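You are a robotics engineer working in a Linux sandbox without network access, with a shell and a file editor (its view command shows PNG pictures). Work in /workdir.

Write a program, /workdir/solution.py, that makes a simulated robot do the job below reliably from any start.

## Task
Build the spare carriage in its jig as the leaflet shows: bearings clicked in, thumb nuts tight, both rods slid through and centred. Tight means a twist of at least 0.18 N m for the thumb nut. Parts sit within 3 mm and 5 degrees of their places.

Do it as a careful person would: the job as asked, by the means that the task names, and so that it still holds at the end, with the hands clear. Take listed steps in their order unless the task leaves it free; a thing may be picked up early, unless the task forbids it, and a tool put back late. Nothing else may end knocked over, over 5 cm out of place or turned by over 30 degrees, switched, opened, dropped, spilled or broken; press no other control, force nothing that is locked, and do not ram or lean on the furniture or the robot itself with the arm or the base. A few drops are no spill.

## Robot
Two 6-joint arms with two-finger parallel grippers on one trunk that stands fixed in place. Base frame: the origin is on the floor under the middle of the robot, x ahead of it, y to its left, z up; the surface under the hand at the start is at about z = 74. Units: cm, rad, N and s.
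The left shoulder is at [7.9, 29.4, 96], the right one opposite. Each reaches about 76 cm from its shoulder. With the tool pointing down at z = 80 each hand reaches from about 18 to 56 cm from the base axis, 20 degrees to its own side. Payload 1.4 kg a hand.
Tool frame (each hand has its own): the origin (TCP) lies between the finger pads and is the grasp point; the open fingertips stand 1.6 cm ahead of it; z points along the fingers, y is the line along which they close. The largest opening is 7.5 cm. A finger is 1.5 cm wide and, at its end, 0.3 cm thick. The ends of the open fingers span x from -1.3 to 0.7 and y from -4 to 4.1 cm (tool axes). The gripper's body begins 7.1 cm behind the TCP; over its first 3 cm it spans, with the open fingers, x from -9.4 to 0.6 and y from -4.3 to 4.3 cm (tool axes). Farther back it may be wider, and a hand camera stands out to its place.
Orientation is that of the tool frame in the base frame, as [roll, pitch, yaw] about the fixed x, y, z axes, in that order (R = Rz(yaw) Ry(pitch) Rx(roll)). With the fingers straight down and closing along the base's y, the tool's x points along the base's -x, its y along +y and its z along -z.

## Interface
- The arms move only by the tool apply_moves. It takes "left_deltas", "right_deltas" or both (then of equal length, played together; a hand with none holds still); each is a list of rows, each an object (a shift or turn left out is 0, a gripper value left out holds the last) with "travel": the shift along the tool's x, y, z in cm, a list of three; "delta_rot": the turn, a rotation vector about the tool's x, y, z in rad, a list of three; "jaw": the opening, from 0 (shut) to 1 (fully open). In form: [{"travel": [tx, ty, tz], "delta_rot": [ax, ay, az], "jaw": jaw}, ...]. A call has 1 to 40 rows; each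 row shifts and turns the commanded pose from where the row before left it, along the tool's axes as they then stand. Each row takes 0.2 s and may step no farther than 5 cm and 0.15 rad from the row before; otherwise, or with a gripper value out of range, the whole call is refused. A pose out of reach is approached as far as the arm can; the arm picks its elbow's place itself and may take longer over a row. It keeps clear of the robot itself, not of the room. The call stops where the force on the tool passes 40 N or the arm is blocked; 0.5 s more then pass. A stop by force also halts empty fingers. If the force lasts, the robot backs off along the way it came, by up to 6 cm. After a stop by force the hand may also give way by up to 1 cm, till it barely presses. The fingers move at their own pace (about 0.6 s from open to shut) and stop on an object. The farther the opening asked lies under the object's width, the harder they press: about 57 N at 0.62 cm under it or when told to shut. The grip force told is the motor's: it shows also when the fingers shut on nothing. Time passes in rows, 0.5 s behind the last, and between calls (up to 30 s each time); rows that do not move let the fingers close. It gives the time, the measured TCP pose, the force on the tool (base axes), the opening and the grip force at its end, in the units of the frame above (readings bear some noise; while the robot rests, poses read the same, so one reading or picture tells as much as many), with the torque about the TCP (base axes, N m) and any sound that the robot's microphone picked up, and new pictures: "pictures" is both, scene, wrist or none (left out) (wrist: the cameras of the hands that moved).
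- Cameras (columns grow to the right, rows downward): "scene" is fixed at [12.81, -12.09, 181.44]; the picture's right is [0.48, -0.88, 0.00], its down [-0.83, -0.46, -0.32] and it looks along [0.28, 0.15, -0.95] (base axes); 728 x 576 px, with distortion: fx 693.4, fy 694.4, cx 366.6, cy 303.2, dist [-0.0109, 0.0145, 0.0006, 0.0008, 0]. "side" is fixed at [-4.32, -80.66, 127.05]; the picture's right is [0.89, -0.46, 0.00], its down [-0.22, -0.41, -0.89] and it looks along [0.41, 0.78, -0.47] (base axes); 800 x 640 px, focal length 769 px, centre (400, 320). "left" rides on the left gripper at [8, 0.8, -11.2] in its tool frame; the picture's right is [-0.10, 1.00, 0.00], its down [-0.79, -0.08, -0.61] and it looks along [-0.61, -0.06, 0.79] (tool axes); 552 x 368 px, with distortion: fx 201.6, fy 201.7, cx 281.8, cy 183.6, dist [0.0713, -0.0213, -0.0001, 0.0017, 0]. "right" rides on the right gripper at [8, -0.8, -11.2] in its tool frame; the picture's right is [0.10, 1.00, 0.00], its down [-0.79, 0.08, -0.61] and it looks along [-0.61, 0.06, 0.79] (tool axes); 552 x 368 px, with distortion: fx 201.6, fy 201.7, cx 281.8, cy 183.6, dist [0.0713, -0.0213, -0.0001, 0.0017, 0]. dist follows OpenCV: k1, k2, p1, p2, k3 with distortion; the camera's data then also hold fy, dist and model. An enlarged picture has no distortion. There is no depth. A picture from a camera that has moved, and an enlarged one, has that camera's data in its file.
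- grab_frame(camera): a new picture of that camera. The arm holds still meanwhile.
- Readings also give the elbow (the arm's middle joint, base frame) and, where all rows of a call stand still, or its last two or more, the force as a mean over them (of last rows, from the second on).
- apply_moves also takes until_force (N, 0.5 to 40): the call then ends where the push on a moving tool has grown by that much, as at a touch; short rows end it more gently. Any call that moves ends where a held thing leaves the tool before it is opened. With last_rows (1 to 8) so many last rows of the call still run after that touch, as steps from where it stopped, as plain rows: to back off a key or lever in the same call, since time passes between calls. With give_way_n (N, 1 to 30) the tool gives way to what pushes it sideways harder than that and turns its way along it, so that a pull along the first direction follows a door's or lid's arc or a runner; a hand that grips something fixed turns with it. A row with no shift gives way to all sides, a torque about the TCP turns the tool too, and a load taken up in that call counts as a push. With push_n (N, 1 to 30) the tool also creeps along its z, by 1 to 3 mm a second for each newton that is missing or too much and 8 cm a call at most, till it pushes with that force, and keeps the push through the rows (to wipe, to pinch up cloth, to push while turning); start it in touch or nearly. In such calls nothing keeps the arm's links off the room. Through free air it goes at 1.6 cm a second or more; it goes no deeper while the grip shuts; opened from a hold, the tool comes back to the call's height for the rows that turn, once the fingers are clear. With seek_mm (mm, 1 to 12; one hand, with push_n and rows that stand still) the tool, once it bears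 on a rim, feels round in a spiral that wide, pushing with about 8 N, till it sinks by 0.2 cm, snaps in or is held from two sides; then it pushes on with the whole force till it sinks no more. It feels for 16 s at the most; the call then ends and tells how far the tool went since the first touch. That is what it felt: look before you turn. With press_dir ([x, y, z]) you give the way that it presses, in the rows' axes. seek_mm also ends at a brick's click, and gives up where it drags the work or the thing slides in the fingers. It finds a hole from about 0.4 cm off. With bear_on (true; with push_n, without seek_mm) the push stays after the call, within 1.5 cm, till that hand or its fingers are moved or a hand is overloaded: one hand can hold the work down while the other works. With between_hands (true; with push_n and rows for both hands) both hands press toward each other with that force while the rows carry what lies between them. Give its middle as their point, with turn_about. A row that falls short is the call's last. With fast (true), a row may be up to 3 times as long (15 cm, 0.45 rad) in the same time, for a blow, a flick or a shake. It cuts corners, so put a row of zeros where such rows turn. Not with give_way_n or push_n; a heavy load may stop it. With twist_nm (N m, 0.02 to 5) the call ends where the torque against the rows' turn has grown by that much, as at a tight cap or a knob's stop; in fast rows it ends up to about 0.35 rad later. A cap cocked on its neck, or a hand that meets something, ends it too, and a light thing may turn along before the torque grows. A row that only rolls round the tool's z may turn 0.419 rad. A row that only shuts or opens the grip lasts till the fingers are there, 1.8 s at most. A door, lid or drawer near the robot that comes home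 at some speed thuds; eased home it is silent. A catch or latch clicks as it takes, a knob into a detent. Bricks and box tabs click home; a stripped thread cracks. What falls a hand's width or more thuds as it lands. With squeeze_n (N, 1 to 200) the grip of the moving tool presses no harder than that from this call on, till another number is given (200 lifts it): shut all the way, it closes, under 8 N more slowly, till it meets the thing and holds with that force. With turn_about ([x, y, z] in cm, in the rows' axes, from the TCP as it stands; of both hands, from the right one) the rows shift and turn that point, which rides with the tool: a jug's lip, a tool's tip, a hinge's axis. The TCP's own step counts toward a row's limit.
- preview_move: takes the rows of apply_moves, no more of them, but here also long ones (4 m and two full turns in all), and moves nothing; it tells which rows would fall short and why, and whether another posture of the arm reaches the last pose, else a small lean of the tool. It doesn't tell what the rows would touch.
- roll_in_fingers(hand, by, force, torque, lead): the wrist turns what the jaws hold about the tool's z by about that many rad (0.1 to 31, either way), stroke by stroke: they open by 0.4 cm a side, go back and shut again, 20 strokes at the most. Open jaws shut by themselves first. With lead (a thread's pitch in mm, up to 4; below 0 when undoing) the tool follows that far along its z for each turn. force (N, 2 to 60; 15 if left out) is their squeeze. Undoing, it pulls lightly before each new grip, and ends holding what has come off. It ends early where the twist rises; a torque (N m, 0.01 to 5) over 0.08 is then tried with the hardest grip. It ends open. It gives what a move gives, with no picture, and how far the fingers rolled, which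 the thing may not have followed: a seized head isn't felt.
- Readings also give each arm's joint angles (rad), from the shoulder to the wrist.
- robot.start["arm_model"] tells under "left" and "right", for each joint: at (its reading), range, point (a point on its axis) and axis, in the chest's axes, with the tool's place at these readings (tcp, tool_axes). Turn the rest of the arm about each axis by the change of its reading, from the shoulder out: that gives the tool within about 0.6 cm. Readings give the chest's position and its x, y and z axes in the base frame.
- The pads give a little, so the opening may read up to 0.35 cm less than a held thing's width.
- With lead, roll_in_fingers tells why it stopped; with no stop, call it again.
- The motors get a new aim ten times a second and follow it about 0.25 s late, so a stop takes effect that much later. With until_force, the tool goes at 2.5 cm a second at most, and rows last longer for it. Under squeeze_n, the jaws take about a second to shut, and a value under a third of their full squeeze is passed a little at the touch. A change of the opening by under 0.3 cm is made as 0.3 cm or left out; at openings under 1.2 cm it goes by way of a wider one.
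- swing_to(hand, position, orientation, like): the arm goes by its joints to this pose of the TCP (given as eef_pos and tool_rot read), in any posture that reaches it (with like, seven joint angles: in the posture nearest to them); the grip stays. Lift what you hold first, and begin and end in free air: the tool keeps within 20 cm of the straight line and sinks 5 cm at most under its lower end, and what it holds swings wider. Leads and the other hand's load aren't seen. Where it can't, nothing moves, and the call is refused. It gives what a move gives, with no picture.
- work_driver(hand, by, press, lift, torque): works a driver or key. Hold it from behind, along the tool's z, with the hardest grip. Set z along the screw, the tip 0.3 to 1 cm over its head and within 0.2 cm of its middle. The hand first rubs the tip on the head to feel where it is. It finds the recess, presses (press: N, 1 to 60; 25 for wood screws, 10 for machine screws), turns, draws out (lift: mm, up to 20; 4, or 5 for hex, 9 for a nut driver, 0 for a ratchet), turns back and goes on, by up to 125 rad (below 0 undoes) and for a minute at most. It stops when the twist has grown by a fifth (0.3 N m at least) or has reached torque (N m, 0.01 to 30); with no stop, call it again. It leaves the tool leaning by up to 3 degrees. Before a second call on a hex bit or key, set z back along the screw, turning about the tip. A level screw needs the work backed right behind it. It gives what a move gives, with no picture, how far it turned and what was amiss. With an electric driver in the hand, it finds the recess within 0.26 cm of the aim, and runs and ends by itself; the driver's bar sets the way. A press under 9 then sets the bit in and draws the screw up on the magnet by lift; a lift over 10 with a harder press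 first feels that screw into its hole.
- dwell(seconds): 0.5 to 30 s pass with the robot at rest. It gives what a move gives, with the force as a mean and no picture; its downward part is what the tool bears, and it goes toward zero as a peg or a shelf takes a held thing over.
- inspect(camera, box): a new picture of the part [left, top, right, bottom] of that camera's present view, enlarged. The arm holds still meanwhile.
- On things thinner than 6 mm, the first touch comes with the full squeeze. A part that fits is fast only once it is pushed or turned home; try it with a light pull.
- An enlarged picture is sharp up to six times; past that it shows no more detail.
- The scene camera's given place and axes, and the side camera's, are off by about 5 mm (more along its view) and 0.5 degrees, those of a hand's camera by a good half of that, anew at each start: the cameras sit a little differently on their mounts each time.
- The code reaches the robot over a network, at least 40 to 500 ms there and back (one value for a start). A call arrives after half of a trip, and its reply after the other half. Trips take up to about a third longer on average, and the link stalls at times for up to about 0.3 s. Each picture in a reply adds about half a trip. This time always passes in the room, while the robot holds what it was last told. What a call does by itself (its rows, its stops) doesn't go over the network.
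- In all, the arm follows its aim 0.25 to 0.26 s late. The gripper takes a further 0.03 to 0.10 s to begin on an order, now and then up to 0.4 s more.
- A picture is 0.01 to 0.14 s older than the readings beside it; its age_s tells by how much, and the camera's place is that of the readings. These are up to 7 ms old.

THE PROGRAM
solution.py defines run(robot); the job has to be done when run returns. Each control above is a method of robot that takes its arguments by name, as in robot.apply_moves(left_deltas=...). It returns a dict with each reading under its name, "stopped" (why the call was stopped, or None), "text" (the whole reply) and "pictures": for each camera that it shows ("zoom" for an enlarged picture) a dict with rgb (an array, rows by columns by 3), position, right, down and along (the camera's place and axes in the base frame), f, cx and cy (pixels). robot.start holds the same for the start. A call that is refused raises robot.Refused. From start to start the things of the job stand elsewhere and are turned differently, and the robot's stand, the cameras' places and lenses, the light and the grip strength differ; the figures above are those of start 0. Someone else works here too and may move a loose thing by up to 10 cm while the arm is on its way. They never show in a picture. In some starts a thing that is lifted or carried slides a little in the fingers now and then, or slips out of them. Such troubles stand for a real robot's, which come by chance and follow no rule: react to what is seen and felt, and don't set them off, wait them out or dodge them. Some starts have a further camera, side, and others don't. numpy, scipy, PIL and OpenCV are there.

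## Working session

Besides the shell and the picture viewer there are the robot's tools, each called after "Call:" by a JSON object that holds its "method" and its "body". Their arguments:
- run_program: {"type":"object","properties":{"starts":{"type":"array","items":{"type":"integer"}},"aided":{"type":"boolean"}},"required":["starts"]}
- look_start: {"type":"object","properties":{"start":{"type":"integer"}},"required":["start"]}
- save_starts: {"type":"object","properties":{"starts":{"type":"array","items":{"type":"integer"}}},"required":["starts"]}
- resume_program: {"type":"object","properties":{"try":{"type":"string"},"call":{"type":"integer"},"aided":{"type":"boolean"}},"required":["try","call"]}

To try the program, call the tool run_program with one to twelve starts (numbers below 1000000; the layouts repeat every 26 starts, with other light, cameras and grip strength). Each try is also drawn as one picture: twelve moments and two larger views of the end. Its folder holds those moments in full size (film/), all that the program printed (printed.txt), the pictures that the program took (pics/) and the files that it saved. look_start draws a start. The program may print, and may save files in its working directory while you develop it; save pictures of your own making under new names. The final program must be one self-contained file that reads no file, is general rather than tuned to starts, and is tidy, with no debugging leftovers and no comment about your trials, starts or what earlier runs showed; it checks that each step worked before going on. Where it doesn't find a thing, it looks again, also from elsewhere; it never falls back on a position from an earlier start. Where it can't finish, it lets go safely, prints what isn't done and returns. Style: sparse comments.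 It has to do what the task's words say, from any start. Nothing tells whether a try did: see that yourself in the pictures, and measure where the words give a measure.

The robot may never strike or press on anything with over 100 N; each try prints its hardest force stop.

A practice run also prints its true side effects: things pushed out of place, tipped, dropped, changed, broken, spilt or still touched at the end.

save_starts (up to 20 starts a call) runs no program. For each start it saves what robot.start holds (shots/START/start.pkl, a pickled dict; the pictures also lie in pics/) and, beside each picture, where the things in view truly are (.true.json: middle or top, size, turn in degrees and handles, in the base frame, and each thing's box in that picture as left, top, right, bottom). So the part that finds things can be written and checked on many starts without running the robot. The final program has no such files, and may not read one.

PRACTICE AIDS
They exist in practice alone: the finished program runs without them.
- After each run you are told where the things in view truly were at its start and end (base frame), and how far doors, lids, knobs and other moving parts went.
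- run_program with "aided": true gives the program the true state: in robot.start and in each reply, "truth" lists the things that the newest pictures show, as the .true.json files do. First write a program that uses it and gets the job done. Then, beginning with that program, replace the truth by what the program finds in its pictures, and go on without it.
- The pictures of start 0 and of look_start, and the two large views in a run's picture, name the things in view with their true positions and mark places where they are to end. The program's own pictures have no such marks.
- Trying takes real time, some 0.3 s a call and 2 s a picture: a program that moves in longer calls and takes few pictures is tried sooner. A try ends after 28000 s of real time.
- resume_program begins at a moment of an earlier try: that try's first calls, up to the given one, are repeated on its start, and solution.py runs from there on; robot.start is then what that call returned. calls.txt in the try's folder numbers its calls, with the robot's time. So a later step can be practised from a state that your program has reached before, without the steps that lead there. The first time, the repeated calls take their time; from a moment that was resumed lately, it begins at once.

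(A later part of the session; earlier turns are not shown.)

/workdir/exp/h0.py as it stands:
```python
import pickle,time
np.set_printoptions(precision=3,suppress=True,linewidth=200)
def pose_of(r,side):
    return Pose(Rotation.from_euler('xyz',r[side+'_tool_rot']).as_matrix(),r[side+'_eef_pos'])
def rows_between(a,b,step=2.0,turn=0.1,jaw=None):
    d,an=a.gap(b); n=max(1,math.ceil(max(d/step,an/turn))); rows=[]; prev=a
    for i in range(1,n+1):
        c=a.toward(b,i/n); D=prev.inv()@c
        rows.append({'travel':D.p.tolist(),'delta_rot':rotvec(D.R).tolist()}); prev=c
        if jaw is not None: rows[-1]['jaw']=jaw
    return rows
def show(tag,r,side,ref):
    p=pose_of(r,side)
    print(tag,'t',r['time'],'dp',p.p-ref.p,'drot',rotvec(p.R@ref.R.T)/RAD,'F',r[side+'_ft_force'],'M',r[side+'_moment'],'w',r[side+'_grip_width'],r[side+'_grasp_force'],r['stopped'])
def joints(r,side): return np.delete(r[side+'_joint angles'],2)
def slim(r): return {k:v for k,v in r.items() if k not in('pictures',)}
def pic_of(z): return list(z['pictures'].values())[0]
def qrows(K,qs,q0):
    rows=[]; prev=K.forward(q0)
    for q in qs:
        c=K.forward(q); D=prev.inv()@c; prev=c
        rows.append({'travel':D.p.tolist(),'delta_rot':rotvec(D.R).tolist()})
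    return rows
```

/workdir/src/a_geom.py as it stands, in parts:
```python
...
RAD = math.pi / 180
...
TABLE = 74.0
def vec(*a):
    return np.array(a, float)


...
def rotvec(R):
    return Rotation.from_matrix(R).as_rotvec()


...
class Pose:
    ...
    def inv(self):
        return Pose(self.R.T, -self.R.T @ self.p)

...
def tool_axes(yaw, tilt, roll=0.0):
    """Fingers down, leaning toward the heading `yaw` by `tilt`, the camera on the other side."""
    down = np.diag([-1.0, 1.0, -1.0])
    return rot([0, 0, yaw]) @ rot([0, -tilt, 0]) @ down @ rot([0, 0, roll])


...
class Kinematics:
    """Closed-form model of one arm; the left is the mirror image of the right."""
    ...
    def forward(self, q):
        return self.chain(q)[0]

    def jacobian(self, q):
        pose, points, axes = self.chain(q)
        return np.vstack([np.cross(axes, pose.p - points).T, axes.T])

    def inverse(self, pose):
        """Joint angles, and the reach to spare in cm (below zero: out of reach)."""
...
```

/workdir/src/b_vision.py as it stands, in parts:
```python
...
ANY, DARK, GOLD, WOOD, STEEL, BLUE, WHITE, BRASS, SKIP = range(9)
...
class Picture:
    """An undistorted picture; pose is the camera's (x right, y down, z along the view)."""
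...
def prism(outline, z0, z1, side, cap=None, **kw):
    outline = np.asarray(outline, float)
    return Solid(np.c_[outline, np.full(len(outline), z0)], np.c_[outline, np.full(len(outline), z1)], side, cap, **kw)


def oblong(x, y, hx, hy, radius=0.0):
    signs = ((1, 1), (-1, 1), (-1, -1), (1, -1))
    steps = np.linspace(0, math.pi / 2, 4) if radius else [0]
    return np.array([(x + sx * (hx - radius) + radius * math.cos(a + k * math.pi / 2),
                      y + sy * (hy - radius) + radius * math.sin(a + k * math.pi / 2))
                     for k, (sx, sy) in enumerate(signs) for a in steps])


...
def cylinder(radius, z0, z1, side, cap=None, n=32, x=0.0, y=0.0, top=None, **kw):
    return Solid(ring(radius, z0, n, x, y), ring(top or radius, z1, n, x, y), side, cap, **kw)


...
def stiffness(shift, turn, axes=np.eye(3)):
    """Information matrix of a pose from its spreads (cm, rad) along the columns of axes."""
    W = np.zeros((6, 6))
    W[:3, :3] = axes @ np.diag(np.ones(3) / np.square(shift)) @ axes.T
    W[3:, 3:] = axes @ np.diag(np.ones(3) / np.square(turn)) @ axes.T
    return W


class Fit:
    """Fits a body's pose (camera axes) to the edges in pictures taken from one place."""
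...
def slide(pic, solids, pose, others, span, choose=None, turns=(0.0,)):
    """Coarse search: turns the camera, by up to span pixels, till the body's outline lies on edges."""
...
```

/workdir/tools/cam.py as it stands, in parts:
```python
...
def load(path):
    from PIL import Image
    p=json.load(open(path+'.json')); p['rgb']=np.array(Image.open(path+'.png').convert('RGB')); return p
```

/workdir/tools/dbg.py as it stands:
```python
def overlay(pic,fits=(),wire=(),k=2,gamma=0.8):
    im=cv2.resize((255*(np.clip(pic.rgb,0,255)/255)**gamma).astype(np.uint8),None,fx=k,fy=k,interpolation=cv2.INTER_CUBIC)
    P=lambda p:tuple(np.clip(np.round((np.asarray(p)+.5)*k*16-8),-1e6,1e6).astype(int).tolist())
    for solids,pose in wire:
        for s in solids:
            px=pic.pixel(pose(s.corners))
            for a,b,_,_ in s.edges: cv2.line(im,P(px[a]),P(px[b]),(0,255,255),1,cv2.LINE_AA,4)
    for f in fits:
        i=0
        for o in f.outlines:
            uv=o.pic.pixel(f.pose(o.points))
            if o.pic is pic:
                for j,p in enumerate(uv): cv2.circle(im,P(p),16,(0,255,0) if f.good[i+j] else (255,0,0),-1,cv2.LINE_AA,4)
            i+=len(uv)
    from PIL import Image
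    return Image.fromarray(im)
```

```bash
cd /workdir; cat > src/c_models.py <<'E'


# ---------------------------------------------------------------- the things

# Carriage axes: origin in the middle of the base plate's top, the rods along y.
DECK = TABLE + 2.3
CORNERS = [(1, 1), (1, -1), (-1, 1), (-1, -1)]
CLIPS = [vec(4.2 * sx, 3.6 * sy, 1.05) for sx, sy in CORNERS]
PINS = [vec(1.3 * sx, 1.7 * sy, 1.9) for sx, sy in CORNERS]
STUDS = [vec(0, 4.8 * sy, 3.6) for sy in (1, -1)]


def jig_solids():
    solids = [prism(oblong(0, 0, 7.35, 7.9), -2.3, -0.5, WOOD),
              prism(oblong(0, 0, 5.6, 6.2, 0.4), -0.5, 0, DARK, GOLD)]
    for (sx, sy), (x, y, _), (px, py, top) in zip(CORNERS, CLIPS, PINS):
        solids += [prism(oblong(x, y, 1.1, 1.55), 0, 0.3, DARK),
                   prism(oblong(6.12 * sx, 1.4 * sy, 0.47, 0.59), -0.5, -0.07, DARK),
                   prism(oblong(2.4 * sx, 6.71 * sy, 0.99, 0.46), -0.5, -0.07, DARK),
                   cylinder(0.45, 0, 0.3, STEEL, n=12, x=px, y=py),
                   cylinder(0.25, 0.3, top - 0.18, STEEL, n=12, x=px, y=py),
                   cylinder(0.25, top - 0.18, top, STEEL, n=12, x=px, y=py, top=0.16)]
        for s in (1, -1):
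            solids += [prism(oblong(x + 0.96 * s, y, 0.13, 0.5), 0.3, 1.23, DARK),
                       prism(oblong(x, y + 1.4 * s, 0.6, 0.14), 0.3, 0.55, DARK)]
    for x, y, top in STUDS:
        solids += [cylinder(0.3, 0, top - 0.14, STEEL, n=12, y=y),
                   cylinder(0.3, top - 0.14, top, STEEL, n=12, y=y, top=0.21)]
    return solids


JIG = jig_solids()
E
cat > /tmp/t.py <<'E'
exec(open('src/a_geom.py').read()+open('src/b_vision.py').read()+open('src/c_models.py').read()+open('tools/dbg.py').read()+open('exp/h0.py').read())
np.set_printoptions(precision=0,suppress=True,linewidth=200,formatter={'float':lambda x:'%5.1f'%x})
K=Kinematics('right',[6,-30,96]); q0=K.inverse(Pose(tool_axes(20*RAD,25*RAD),[48.2,-15,84]))[0]
for run,J in (('006_start2',[48.2,-15,76.3]),('006_start18',[53.2,-10,76.3])):
  L=pickle.load(open(f'runs/{run}/log.pkl','rb')); J=Pose(None,J)
  for i,(tag,q,r,p) in enumerate(L):
    if p is None: continue
    pic=Picture(p); T=pose_of(r,'right'); C=T.inv()@pic.pose
    p=slide(pic,JIG,pic.pose.inv()@J,(),60,turns=(-.08,-.04,0,.04,.08))
    f=Fit([pic],JIG,p,stiffness(2,.1),reaches=(12,6,3,2))
    true=J@f.pose.inv()@C.inv()
    qt=K.inverse(true)[0]; qr=joints(r,'right'); F=K.forward(qr)
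    if i%2==0 or i>36:
      print(tag[:1],'%.2f'%f.support,'cmd',(q-q0)*1e3,'true',(qt-q0)*1e3,'t-r',(qt-qr)*1e3,'p',(true.p-T.p)*10,rotvec(true.R@T.R.T)/RAD,'fk-r',(F.p-T.p)*10)
E
python3 /tmp/t.py | sed 's/\[ */[/g;s/  */ /g'
```

```text
r 0.90 cmd [6.0 -10.0 10.0 15.0 10.0 10.0] true [6.1 -58.1 83.2 -18.0 14.2 1.1] t-r [3.1 -51.2 79.3 -38.8 17.6 -15.3] p [-11.1 -6.0 1.0] [-1.0 -1.0 0.5] fk-r [-0.3 0.2 0.0]
r 0.90 cmd [12.0 -20.0 20.0 30.0 20.0 20.0] true [5.5 -58.8 83.9 -16.4 16.7 0.1] t-r [2.4 -51.8 80.0 -37.2 15.0 -16.2] p [-11.1 -6.6 1.0] [-1.0 -1.0 0.5] fk-r [0.3 -0.2 0.1]
r 0.87 cmd [18.0 -30.0 30.0 45.0 30.0 30.0] true [13.0 -59.9 96.4 -9.7 36.3 1.8] t-r [3.0 -52.9 80.5 -37.5 18.7 -15.6] p [-11.1 -6.5 1.0] [-1.0 -1.0 0.6] fk-r [0.1 0.3 -0.3]
r 0.87 cmd [24.0 -40.0 40.0 60.0 40.0 40.0] true [17.3 -60.3 105.6 -0.4 41.5 12.8] t-r [4.3 -51.4 80.7 -40.2 16.8 -15.5] p [-10.8 -6.4 0.8] [-0.9 -1.0 0.6] fk-r [0.4 -0.4 0.1]
r 0.86 cmd [18.0 -30.0 30.0 45.0 30.0 30.0] true [19.0 -61.9 109.9 -2.0 46.4 13.8] t-r [4.0 -52.9 83.0 -41.8 20.7 -12.5] p [-11.1 -6.4 0.9] [-1.0 -1.1 0.5] fk-r [0.2 0.2 0.0]
r 0.85 cmd [12.0 -20.0 20.0 30.0 20.0 20.0] true [18.7 -62.1 109.2 -1.0 45.7 14.2] t-r [6.7 -53.2 82.4 -40.8 21.0 -12.1] p [-11.7 -5.4 1.0] [-1.1 -1.1 0.6] fk-r [-0.1 0.2 -0.1]
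r 0.87 cmd [6.0 -10.0 10.0 15.0 10.0 10.0] true [17.9 -61.1 106.5 -9.2 43.4 9.5] t-r [9.9 -52.2 79.6 -36.9 22.8 -13.8] p [-12.1 -4.8 1.3] [-1.2 -1.0 0.7] fk-r [-0.1 -0.2 0.0]
r 0.88 cmd [0.0 0.0 0.0 -0.0 0.0 -0.0] true [18.3 -60.3 101.2 -23.4 40.9 2.9] t-r [10.3 -53.4 80.3 -37.2 23.3 -11.4] p [-12.0 -4.5 1.3] [-1.2 -1.0 0.7] fk-r [0.1 -0.1 -0.3]
r 0.90 cmd [-6.0 10.0 -10.0 -15.0 -10.0 -10.0] true [12.9 -60.5 95.9 -35.1 29.7 -6.8] t-r [7.8 -53.6 82.0 -36.9 21.1 -14.1] p [-12.1 -4.8 1.2] [-1.2 -1.0 0.7] fk-r [0.4 0.5 0.1]
r 0.43 cmd [-12.0 20.0 -20.0 -30.0 -20.0 -20.0] true [-6.4 -12.1 7.5 5.1 -2.8 -21.7] t-r [-4.4 -10.1 12.6 15.3 2.6 -20.1] p [-5.0 -5.2 -0.1] [-0.9 0.7 0.7] fk-r [0.3 0.1 0.2]
r 0.91 cmd [-18.0 30.0 -30.0 -45.0 -30.0 -30.0] true [1.8 -46.9 74.4 -63.9 11.2 -31.6] t-r [7.8 -54.0 84.5 -39.7 21.6 -14.9] p [-12.3 -5.0 0.7] [-1.2 -1.0 0.7] fk-r [0.2 0.2 -0.3]
r 0.91 cmd [-24.0 40.0 -40.0 -60.0 -40.0 -40.0] true [-6.8 -35.0 62.8 -77.5 -2.1 -42.2] t-r [8.2 -50.1 81.9 -41.3 20.3 -16.6] p [-11.9 -4.7 0.6] [-1.2 -1.1 0.7] fk-r [-0.0 -0.3 0.3]
r 0.90 cmd [-18.0 30.0 -30.0 -45.0 -30.0 -30.0] true [-7.0 -35.6 63.9 -80.4 -2.3 -41.4] t-r [8.0 -50.6 83.0 -44.2 20.1 -15.7] p [-11.6 -4.8 0.4] [-1.1 -1.1 0.8] fk-r [-0.1 -0.4 0.0]
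r 0.90 cmd [-12.0 20.0 -20.0 -30.0 -20.0 -20.0] true [-7.3 -36.8 65.8 -81.6 -3.0 -42.6] t-r [5.6 -51.8 84.9 -45.4 19.3 -16.9] p [-11.3 -5.5 0.3] [-1.1 -1.1 0.7] fk-r [0.1 -0.2 -0.2]
r 0.91 cmd [-6.0 10.0 -10.0 -15.0 -10.0 -10.0] true [-6.9 -35.5 62.4 -74.0 -1.7 -39.6] t-r [2.1 -48.6 81.5 -40.8 17.6 -16.9] p [-10.7 -6.7 0.3] [-1.0 -1.0 0.6] fk-r [0.4 0.1 0.6]
r 0.91 cmd [0.0 0.0 0.0 -0.0 0.0 -0.0] true [-6.6 -37.7 70.9 -61.2 4.0 -31.9] t-r [1.3 -50.8 85.0 -44.0 18.4 -16.2] p [-10.9 -6.7 0.4] [-1.0 -1.0 0.5] fk-r [0.4 0.5 0.6]
r 0.89 cmd [6.0 -10.0 10.0 15.0 10.0 10.0] true [-4.2 -37.5 79.7 -45.5 8.3 -22.6] t-r [3.8 -49.6 80.8 -40.3 18.7 -15.9] p [-10.7 -6.7 0.4] [-1.1 -1.0 0.5] fk-r [0.6 -0.5 0.1]
r 0.87 cmd [12.0 -20.0 20.0 30.0 20.0 20.0] true [3.5 -40.1 91.0 -30.1 21.3 -12.8] t-r [2.5 -50.1 80.2 -38.9 17.6 -15.1] p [-10.9 -6.6 0.6] [-1.1 -0.9 0.5] fk-r [0.3 0.1 0.0]
d 0.89 cmd [3.3 -5.5 -11.0 -11.6 7.5 9.9] true [7.7 -41.8 88.2 -48.3 27.7 -3.1] t-r [6.7 -51.9 84.3 -41.1 21.1 -13.4] p [-11.9 -5.9 0.3] [-1.2 -1.0 0.6] fk-r [0.4 -0.3 0.0]
d 0.88 cmd [2.6 5.5 1.0 10.4 7.6 -11.9] true [6.8 -41.2 92.8 -36.2 27.3 -28.2] t-r [3.8 -51.2 81.9 -42.0 18.7 -14.5] p [-11.2 -6.3 0.9] [-1.1 -1.0 0.5] fk-r [-0.2 -0.1 0.1]
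d 0.88 cmd [8.6 -11.2 5.5 -7.8 8.7 1.0] true [9.4 -42.4 87.6 -36.5 30.5 -17.9] t-r [3.3 -50.5 78.7 -36.3 21.9 -15.2] p [-11.3 -7.0 1.1] [-1.2 -0.9 0.5] fk-r [-0.2 0.0 0.0]
d 0.90 cmd [-4.8 -1.9 -11.3 -9.0 4.1 3.5] true [1.7 -43.5 76.7 -49.1 25.4 -11.0] t-r [5.7 -51.5 81.8 -40.9 19.7 -15.3] p [-11.6 -5.7 0.5] [-1.1 -1.0 0.6] fk-r [-0.2 -0.2 -0.4]
d 0.90 cmd [2.8 -2.8 11.9 11.5 4.5 3.6] true [2.6 -42.6 81.7 -28.2 26.2 -9.3] t-r [1.6 -50.7 77.9 -37.0 19.6 -14.6] p [-10.8 -6.8 1.1] [-1.1 -1.0 0.4] fk-r [-0.3 0.3 -0.3]
d 0.90 cmd [4.5 -2.7 -8.8 5.3 0.6 -4.6] true [11.3 -46.4 81.0 -39.6 25.2 -17.1] t-r [5.3 -51.5 81.1 -39.4 21.6 -15.5] p [-11.4 -6.0 0.9] [-1.1 -1.0 0.6] fk-r [-0.1 0.2 -0.0]
d 0.90 cmd [-0.3 9.3 10.4 -3.4 1.7 -4.3] true [11.3 -44.8 88.2 -39.0 24.9 -17.8] t-r [8.3 -51.8 77.3 -35.8 19.3 -15.1] p [-11.7 -4.9 1.2] [-1.1 -1.0 0.7] fk-r [-0.3 -0.5 -0.7]
d 0.89 cmd [2.3 -3.9 -2.6 9.4 -6.5 3.0] true [10.7 -52.1 90.4 -36.4 13.1 -11.9] t-r [5.6 -52.1 81.5 -40.2 18.5 -14.2] p [-11.8 -5.4 0.8] [-1.1 -1.0 0.7] fk-r [-0.2 0.1 -0.1]
d 0.91 cmd [-10.0 8.0 6.9 -6.3 9.0 -10.6] true [5.0 -51.2 90.5 -44.8 23.6 -18.2] t-r [7.0 -52.3 83.6 -41.6 17.9 -15.6] p [-12.0 -4.4 1.1] [-1.0 -1.0 0.8] fk-r [0.1 0.5 0.6]
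d 0.90 cmd [-3.9 -8.4 -1.2 7.1 -6.5 -10.8] true [4.7 -50.3 83.5 -35.1 16.9 -20.8] t-r [5.7 -50.4 77.6 -36.9 20.3 -12.1] p [-11.4 -5.7 0.7] [-1.1 -1.0 0.6] fk-r [-0.3 -0.3 -0.5]
r 0.86 cmd [6.0 -10.0 10.0 15.0 10.0 10.0] true [16.3 -28.4 21.9 -5.8 21.2 49.8] t-r [15.2 -19.4 25.0 -26.6 28.6 33.5] p [-1.2 3.2 2.6] [-0.2 -1.3 -1.6] fk-r [-0.0 -0.1 -0.0]
r 0.85 cmd [12.0 -20.0 20.0 30.0 20.0 20.0] true [16.6 -27.6 28.9 -1.6 27.8 49.2] t-r [13.6 -18.7 22.0 -24.4 26.2 31.9] p [-0.9 2.8 2.6] [-0.2 -1.3 -1.6] fk-r [-0.2 -0.2 -0.4]
r 0.83 cmd [18.0 -30.0 30.0 45.0 30.0 30.0] true [25.8 -27.6 43.9 -6.3 45.0 50.3] t-r [13.8 -16.6 24.0 -29.0 25.4 32.9] p [-0.8 2.9 1.8] [-0.1 -1.4 -1.5] fk-r [-0.3 -0.4 -0.1]
r 0.85 cmd [24.0 -40.0 40.0 60.0 40.0 40.0] true [31.1 -28.1 54.9 6.2 54.7 57.0] t-r [14.1 -17.1 21.0 -23.6 27.1 32.7] p [-0.9 2.9 2.1] [-0.2 -1.4 -1.5] fk-r [-0.2 -0.1 -0.4]
r 0.85 cmd [18.0 -30.0 30.0 45.0 30.0 30.0] true [31.6 -28.3 56.3 5.1 55.4 57.7] t-r [16.6 -17.3 22.4 -26.6 29.7 33.3] p [-1.1 3.8 2.1] [-0.4 -1.4 -1.5] fk-r [-0.5 0.1 -0.3]
r 0.83 cmd [12.0 -20.0 20.0 30.0 20.0 20.0] true [30.5 -29.1 57.8 2.4 52.6 57.0] t-r [18.5 -18.2 25.9 -29.4 28.0 32.7] p [-1.6 4.4 1.8] [-0.3 -1.5 -1.4] fk-r [-0.2 -0.2 -0.0]
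r 0.83 cmd [6.0 -10.0 10.0 15.0 10.0 10.0] true [30.7 -30.1 56.7 2.3 54.3 57.9] t-r [18.7 -19.2 26.8 -27.5 31.7 34.6] p [-1.8 4.5 2.2] [-0.4 -1.5 -1.3] fk-r [0.1 0.6 0.2]
r 0.84 cmd [0.0 0.0 0.0 -0.0 0.0 -0.0] true [24.3 -30.7 48.4 -4.3 41.5 47.7] t-r [19.2 -19.7 25.5 -25.0 30.9 35.4] p [-2.1 4.5 2.6] [-0.4 -1.4 -1.4] fk-r [0.1 0.2 0.1]
r 0.84 cmd [-6.0 10.0 -10.0 -15.0 -10.0 -10.0] true [20.9 -29.2 37.3 -18.4 38.6 35.5] t-r [19.9 -20.2 24.5 -25.1 33.0 35.2] p [-2.2 4.6 2.8] [-0.4 -1.4 -1.4] fk-r [-0.4 0.1 -0.3]
r 0.86 cmd [-12.0 20.0 -20.0 -30.0 -20.0 -20.0] true [13.7 -28.0 30.9 -35.4 26.8 29.1] t-r [21.7 -22.0 25.0 -23.2 34.2 35.8] p [-2.4 4.6 3.5] [-0.4 -1.3 -1.5] fk-r [0.1 -0.5 -0.2]
r 0.86 cmd [-18.0 30.0 -30.0 -45.0 -30.0 -30.0] true [10.2 -18.1 19.7 -47.0 21.8 17.9] t-r [21.1 -19.2 22.8 -20.8 36.2 34.6] p [-2.3 4.7 3.3] [-0.5 -1.3 -1.5] fk-r [0.0 0.1 0.3]
r 0.85 cmd [-24.0 40.0 -40.0 -60.0 -40.0 -40.0] true [6.0 -5.4 6.6 -58.9 12.1 6.7] t-r [21.0 -20.4 23.7 -20.7 34.5 34.3] p [-2.4 4.7 3.4] [-0.4 -1.3 -1.5] fk-r [0.3 -0.2 0.1]
r 0.84 cmd [-18.0 30.0 -30.0 -45.0 -30.0 -30.0] true [5.1 -4.8 5.8 -60.8 11.0 6.3] t-r [20.1 -17.8 22.9 -22.6 33.3 32.0] p [-2.2 4.6 3.2] [-0.4 -1.3 -1.4] fk-r [-0.0 -0.0 0.6]
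r 0.84 cmd [-12.0 20.0 -20.0 -30.0 -20.0 -20.0] true [5.7 -4.9 5.3 -60.2 13.4 7.8] t-r [20.6 -18.0 22.4 -22.0 34.8 33.4] p [-1.9 4.4 3.2] [-0.4 -1.3 -1.5] fk-r [0.2 -0.4 0.4]
r 0.85 cmd [-6.0 10.0 -10.0 -15.0 -10.0 -10.0] true [5.6 -6.2 7.7 -54.2 11.9 6.7] t-r [14.5 -19.2 24.8 -22.9 31.3 32.3] p [-1.6 2.9 3.0] [-0.4 -1.2 -1.6] fk-r [0.2 0.5 0.3]
r 0.84 cmd [0.0 0.0 0.0 -0.0 0.0 -0.0] true [7.0 -7.4 14.3 -47.7 18.9 18.4] t-r [15.0 -19.5 22.4 -23.5 33.3 34.1] p [-1.4 2.8 3.0] [-0.3 -1.2 -1.6] fk-r [-0.6 0.1 -0.5]
r 0.83 cmd [6.0 -10.0 10.0 15.0 10.0 10.0] true [12.0 -7.2 23.1 -32.3 23.6 25.3] t-r [13.0 -19.3 24.2 -27.1 29.0 29.9] p [-1.0 2.8 2.3] [-0.3 -1.3 -1.6] fk-r [-0.5 0.5 -0.6]
r 0.83 cmd [12.0 -20.0 20.0 30.0 20.0 20.0] true [18.0 -10.9 42.4 -23.7 30.3 36.6] t-r [14.9 -18.0 24.5 -25.5 26.7 32.3] p [-1.2 2.8 2.2] [-0.3 -1.3 -1.6] fk-r [0.3 -0.5 0.1]
d 0.84 cmd [3.3 -5.5 -11.0 -11.6 7.5 9.9] true [21.9 -9.5 28.4 -34.6 38.3 40.4] t-r [18.8 -17.5 24.5 -26.4 29.6 31.1] p [-1.7 4.4 2.0] [-0.3 -1.3 -1.4] fk-r [0.0 -0.1 -0.2]
d 0.81 cmd [2.6 5.5 1.0 10.4 7.6 -11.9] true [16.5 -10.3 30.8 -12.7 38.2 18.3] t-r [15.5 -20.4 24.9 -23.5 32.6 33.9] p [-1.6 2.9 2.8] [-0.5 -1.3 -1.6] fk-r [-0.0 0.3 -0.2]
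d 0.83 cmd [8.6 -11.2 5.5 -7.8 8.7 1.0] true [20.6 -9.1 30.6 -30.2 35.2 26.6] t-r [15.5 -17.2 26.7 -30.0 28.5 31.3] p [-1.4 3.3 1.6] [-0.3 -1.4 -1.4] fk-r [-0.1 0.0 0.1]
d 0.87 cmd [-4.8 -1.9 -11.3 -9.0 4.1 3.5] true [11.8 -11.0 14.3 -28.8 39.4 36.1] t-r [15.8 -18.1 21.4 -20.6 32.8 33.8] p [-1.7 3.0 2.8] [-0.5 -1.2 -1.6] fk-r [-0.3 0.2 -0.1]
d 0.83 cmd [2.8 -2.8 11.9 11.5 4.5 3.6] true [19.0 -12.7 23.5 -19.0 38.1 34.4] t-r [16.0 -19.7 24.6 -25.8 29.5 30.0] p [-1.0 3.1 2.5] [-0.3 -1.4 -1.5] fk-r [0.2 -0.2 -0.5]
d 0.84 cmd [4.5 -2.7 -8.8 5.3 0.6 -4.6] true [22.6 -11.3 20.3 -20.4 32.8 30.8] t-r [17.6 -18.3 23.5 -26.2 31.2 33.5] p [-1.6 4.1 2.3] [-0.3 -1.4 -1.4] fk-r [-0.4 0.1 -0.4]
d 0.83 cmd [-0.3 9.3 10.4 -3.4 1.7 -4.3] true [22.7 -13.1 37.7 -28.4 31.8 30.7] t-r [17.7 -20.2 24.8 -27.2 28.2 33.4] p [-1.8 4.7 2.7] [-0.3 -1.4 -1.3] fk-r [-0.5 0.2 -0.4]
d 0.84 cmd [2.3 -3.9 -2.6 9.4 -6.5 3.0] true [20.7 -15.5 23.2 -20.1 27.0 35.2] t-r [17.7 -20.6 28.3 -30.8 30.4 32.9] p [-1.6 3.9 2.3] [-0.3 -1.4 -1.4] fk-r [-0.1 -0.2 -0.2]
d 0.82 cmd [-10.0 8.0 6.9 -6.3 9.0 -10.6] true [14.1 -11.9 29.2 -23.6 37.0 29.6] t-r [20.0 -18.9 22.3 -22.4 31.4 36.2] p [-2.3 5.1 3.1] [-0.3 -1.3 -1.4] fk-r [-0.4 0.1 -0.0]
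d 0.84 cmd [-3.9 -8.4 -1.2 7.1 -6.5 -10.8] true [17.3 -16.0 30.9 -22.3 28.1 25.7] t-r [19.3 -19.1 25.0 -24.1 33.5 35.4] p [-2.3 4.4 2.7] [-0.5 -1.3 -1.4] fk-r [-0.1 0.4 0.3]
```

```bash
cd /workdir; cat > /tmp/t.py <<'E'
exec(open('src/a_geom.py').read()+open('exp/h0.py').read())
K=Kinematics('right',[6,-30,96])
for run in ('006_start2','006_start18'):
  L=pickle.load(open(f'runs/{run}/log.pkl','rb')); X=[];Y=[];D=[]
  for i,(tag,q,r,p) in enumerate(L):
    if tag not in('ramp','dither'): continue
    qr=K.inverse(pose_of(r,'right'))[0]; J=K.jacobian(qr); J[:3]/=100
    X.append(qr-q); Y.append(J.T@np.r_[r['right_ft_force'],r['right_moment']]); D.append(qr-joints(r,'right'))
  X=np.array(X);Y=np.array(Y)
  for j in range(6):
    a=np.polyfit(X[:,j],Y[:,j],1); print(j,a,np.std(Y[:,j]-np.polyval(a,X[:,j])),np.corrcoef(X[:,j],Y[:,j])[0,1])
  print(np.std(D,0)*1e3,np.mean(D,0)*1e3)
E
python3 /tmp/t.py
```

```text
0 [38.136 -0.036] 0.24865921701629812 0.7243649619797577
1 [-16.738   0.141] 0.519076693170102 -0.45499199284836583
2 [109.871  -0.366] 0.4949748527718889 0.944644149858245
3 [65.796 -0.107] 0.5441446867223041 0.8664226648765999
4 [-3.867  0.008] 0.1166579685125829 -0.3733513587598434
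5 [8.243 0.   ] 0.03176310323026421 0.9426676246608484
[0.631 0.754 1.304 1.3   0.963 0.995] [ 0.142 -0.07   0.02   0.27  -0.002 -0.026]
0 [45.833  0.066] 0.21642056271465568 0.7612153617571853
1 [-17.369   0.183] 0.5318152396274838 -0.4691238522395983
2 [109.597  -0.446] 0.5497177947502669 0.9392343182349505
3 [63.955  0.081] 0.5524118450841763 0.8772696098138631
4 [-5.36  -0.019] 0.08491671646038022 -0.5971219986189833
5 [8.329 0.011] 0.03202912426525742 0.9361692175985008
[0.653 0.824 1.106 1.183 1.055 1.007] [-0.179 -0.037 -0.103 -0.13   0.044 -0.05 ]
```

```bash
cd /workdir; ls -R . | grep -v png | head -80; cat src/a_geom.py
```

```text
.:
exp
pics
runs
shots
solution.py
src
start0
tools

./exp:
e1.py
e2.py
e3.py
h0.py

./pics:

./runs:
003_start2
005_start2
006_start18
006_start2
007_start28
007_start54

./runs/003_start2:
calls.txt
film
pics
printed.txt
solution.py

./runs/003_start2/film:

./runs/003_start2/pics:
000_left.json
000_right.json
000_scene.json
000_side.json
001_zoom.json
002_zoom.json
003_zoom.json
004_zoom.json
005_zoom.json
006_zoom.json
007_zoom.json
008_zoom.json
009_side.json

./runs/005_start2:
calls.txt
film
log.pkl
pics
printed.txt
solution.py

./runs/005_start2/film:

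./runs/005_start2/pics:
000_left.json
000_right.json
000_scene.json
000_side.json
078_right.json
079_zoom.json
080_zoom.json
082_right.json
083_zoom.json
086_right.json
087_zoom.json
088_side.json
089_scene.json
091_right.json
092_zoom.json
094_zoom.json
098_right.json
099_zoom.json
101_right.json
import math

import cv2
import numpy as np
from scipy import ndimage, optimize
from scipy.spatial.transform import Rotation

# ---------------------------------------------------------------- geometry

RAD = math.pi / 180
UP = np.array([0.0, 0.0, 1.0])
TABLE = 74.0


def vec(*a):
    return np.array(a, float)


def norm(v):
    return float(np.linalg.norm(v))


def unit(v):
    return np.asarray(v, float) / max(norm(v), 1e-12)


def rot(v):
    return cv2.Rodrigues(np.asarray(v, float).reshape(3, 1))[0]


def rotvec(R):
    return Rotation.from_matrix(R).as_rotvec()


def wrap(a, period=2 * math.pi):
    return (a + period / 2) % period - period / 2


def level(angle):
    return vec(math.cos(angle), math.sin(angle), 0)


class Pose:
    def __init__(self, R=None, p=None):
        self.R = np.eye(3) if R is None else np.array(R, float)
        self.p = np.zeros(3) if p is None else np.array(p, float)

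    def __matmul__(self, other):
        return Pose(self.R @ other.R, self.R @ other.p + self.p)

    def __call__(self, points):
        return np.asarray(points, float) @ self.R.T + self.p

    def inv(self):
        return Pose(self.R.T, -self.R.T @ self.p)

    def moved(self, shift):
        return Pose(self.R, self.p + shift)

    def turned(self, v, about=None):
        about = self.p if about is None else about
        Q = rot(v)
        return Pose(Q @ self.R, about + Q @ (self.p - about))

    def toward(self, other, t):
        return Pose(self.R @ rot(t * rotvec(self.R.T @ other.R)), self.p + t * (other.p - self.p))

    def gap(self, other):
        return norm(other.p - self.p), norm(rotvec(self.R.T @ other.R))


def tool_axes(yaw, tilt, roll=0.0):
    """Fingers down, leaning toward the heading `yaw` by `tilt`, the camera on the other side."""
    down = np.diag([-1.0, 1.0, -1.0])
    return rot([0, 0, yaw]) @ rot([0, -tilt, 0]) @ down @ rot([0, 0, roll])


# ---------------------------------------------------------------- arm kinematics

SHOULDER, UPPER, FORE, WRIST, ELBOW_SET = 2.0, 26.4, 25.225, 7.4, 0.24
FLANGE = vec(4.4, 0, 16.63)
LIMITS = np.array([[-2.583, 3.019], [-1.535, 2.059], [0.035, 3.054],
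                   [-1.535, 1.535], [0.035, 3.106], [-2.059, 2.059]])
MIRROR = np.diag([1.0, -1.0, 1.0])


class Kinematics:
    """Closed-form model of one arm; the left is the mirror image of the right."""

    def __init__(self, side, base):
        self.M = MIRROR if side == "left" else np.eye(3)
        self.base = np.array(base, float)

    def chain(self, q):
        out, side = level(q[0]), level(q[0] + math.pi / 2)
        along = lambda a: math.sin(a) * out + math.cos(a) * UP
        a3 = q[1] + q[2] + q[3]
        shoulder = SHOULDER * out
        elbow = shoulder + UPPER * along(q[1])
        wrist = elbow + FORE * along(q[1] + q[2] - ELBOW_SET)
        centre = wrist + WRIST * along(a3)
        z = math.sin(q[4]) * along(a3) + math.cos(q[4]) * side
        w = along(a3 + math.pi / 2)
        x = math.cos(q[5]) * w + math.sin(q[5]) * np.cross(z, w)
        R = np.stack([x, np.cross(z, x), z], 1)
        points = np.array([0 * out, shoulder, elbow, wrist, centre, centre]) @ self.M + self.base
        axes = np.array([UP, side, side, side, w, z]) @ self.M * np.linalg.det(self.M)
        return Pose(self.M @ R @ self.M, self.M @ (centre + R @ FLANGE) + self.base), points, axes

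    def forward(self, q):
        return self.chain(q)[0]

    def jacobian(self, q):
        pose, points, axes = self.chain(q)
        return np.vstack([np.cross(axes, pose.p - points).T, axes.T])

    def inverse(self, pose):
        """Joint angles, and the reach to spare in cm (below zero: out of reach)."""
        R = self.M @ pose.R @ self.M
        centre = self.M @ (pose.p - self.base) - R @ FLANGE
        q0 = math.atan2(centre[1], centre[0])
        out, side = level(q0), level(q0 + math.pi / 2)
        x, z = R[:, 0], R[:, 2]
        a3 = math.atan2(z @ out, z[2]) % (2 * math.pi)
        r = centre @ out - WRIST * math.sin(a3) - SHOULDER
        h = centre[2] - WRIST * math.cos(a3)
        d = math.hypot(r, h)
        bend = math.acos(max(-1, min(1, (d * d - UPPER ** 2 - FORE ** 2) / (2 * UPPER * FORE))))
        q1 = math.atan2(r, h) - math.atan2(FORE * math.sin(bend), UPPER + FORE * math.cos(bend))
        q2 = bend + ELBOW_SET
        w = math.cos(a3) * out - math.sin(a3) * UP
        q = vec(q0, q1, q2, a3 - q1 - q2, math.acos(max(-1, min(1, z @ side))),
                math.atan2(-R[:, 1] @ w, x @ w))
        return q, UPPER + FORE - d

    def spare(self, pose):
        """Room to the nearest limit: cm of reach, or tenths of a radian of a joint."""
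        q, reach = self.inverse(pose)
        return min(reach, 10 * float(np.min(np.minimum(q - LIMITS[:, 0], LIMITS[:, 1] - q))))
```

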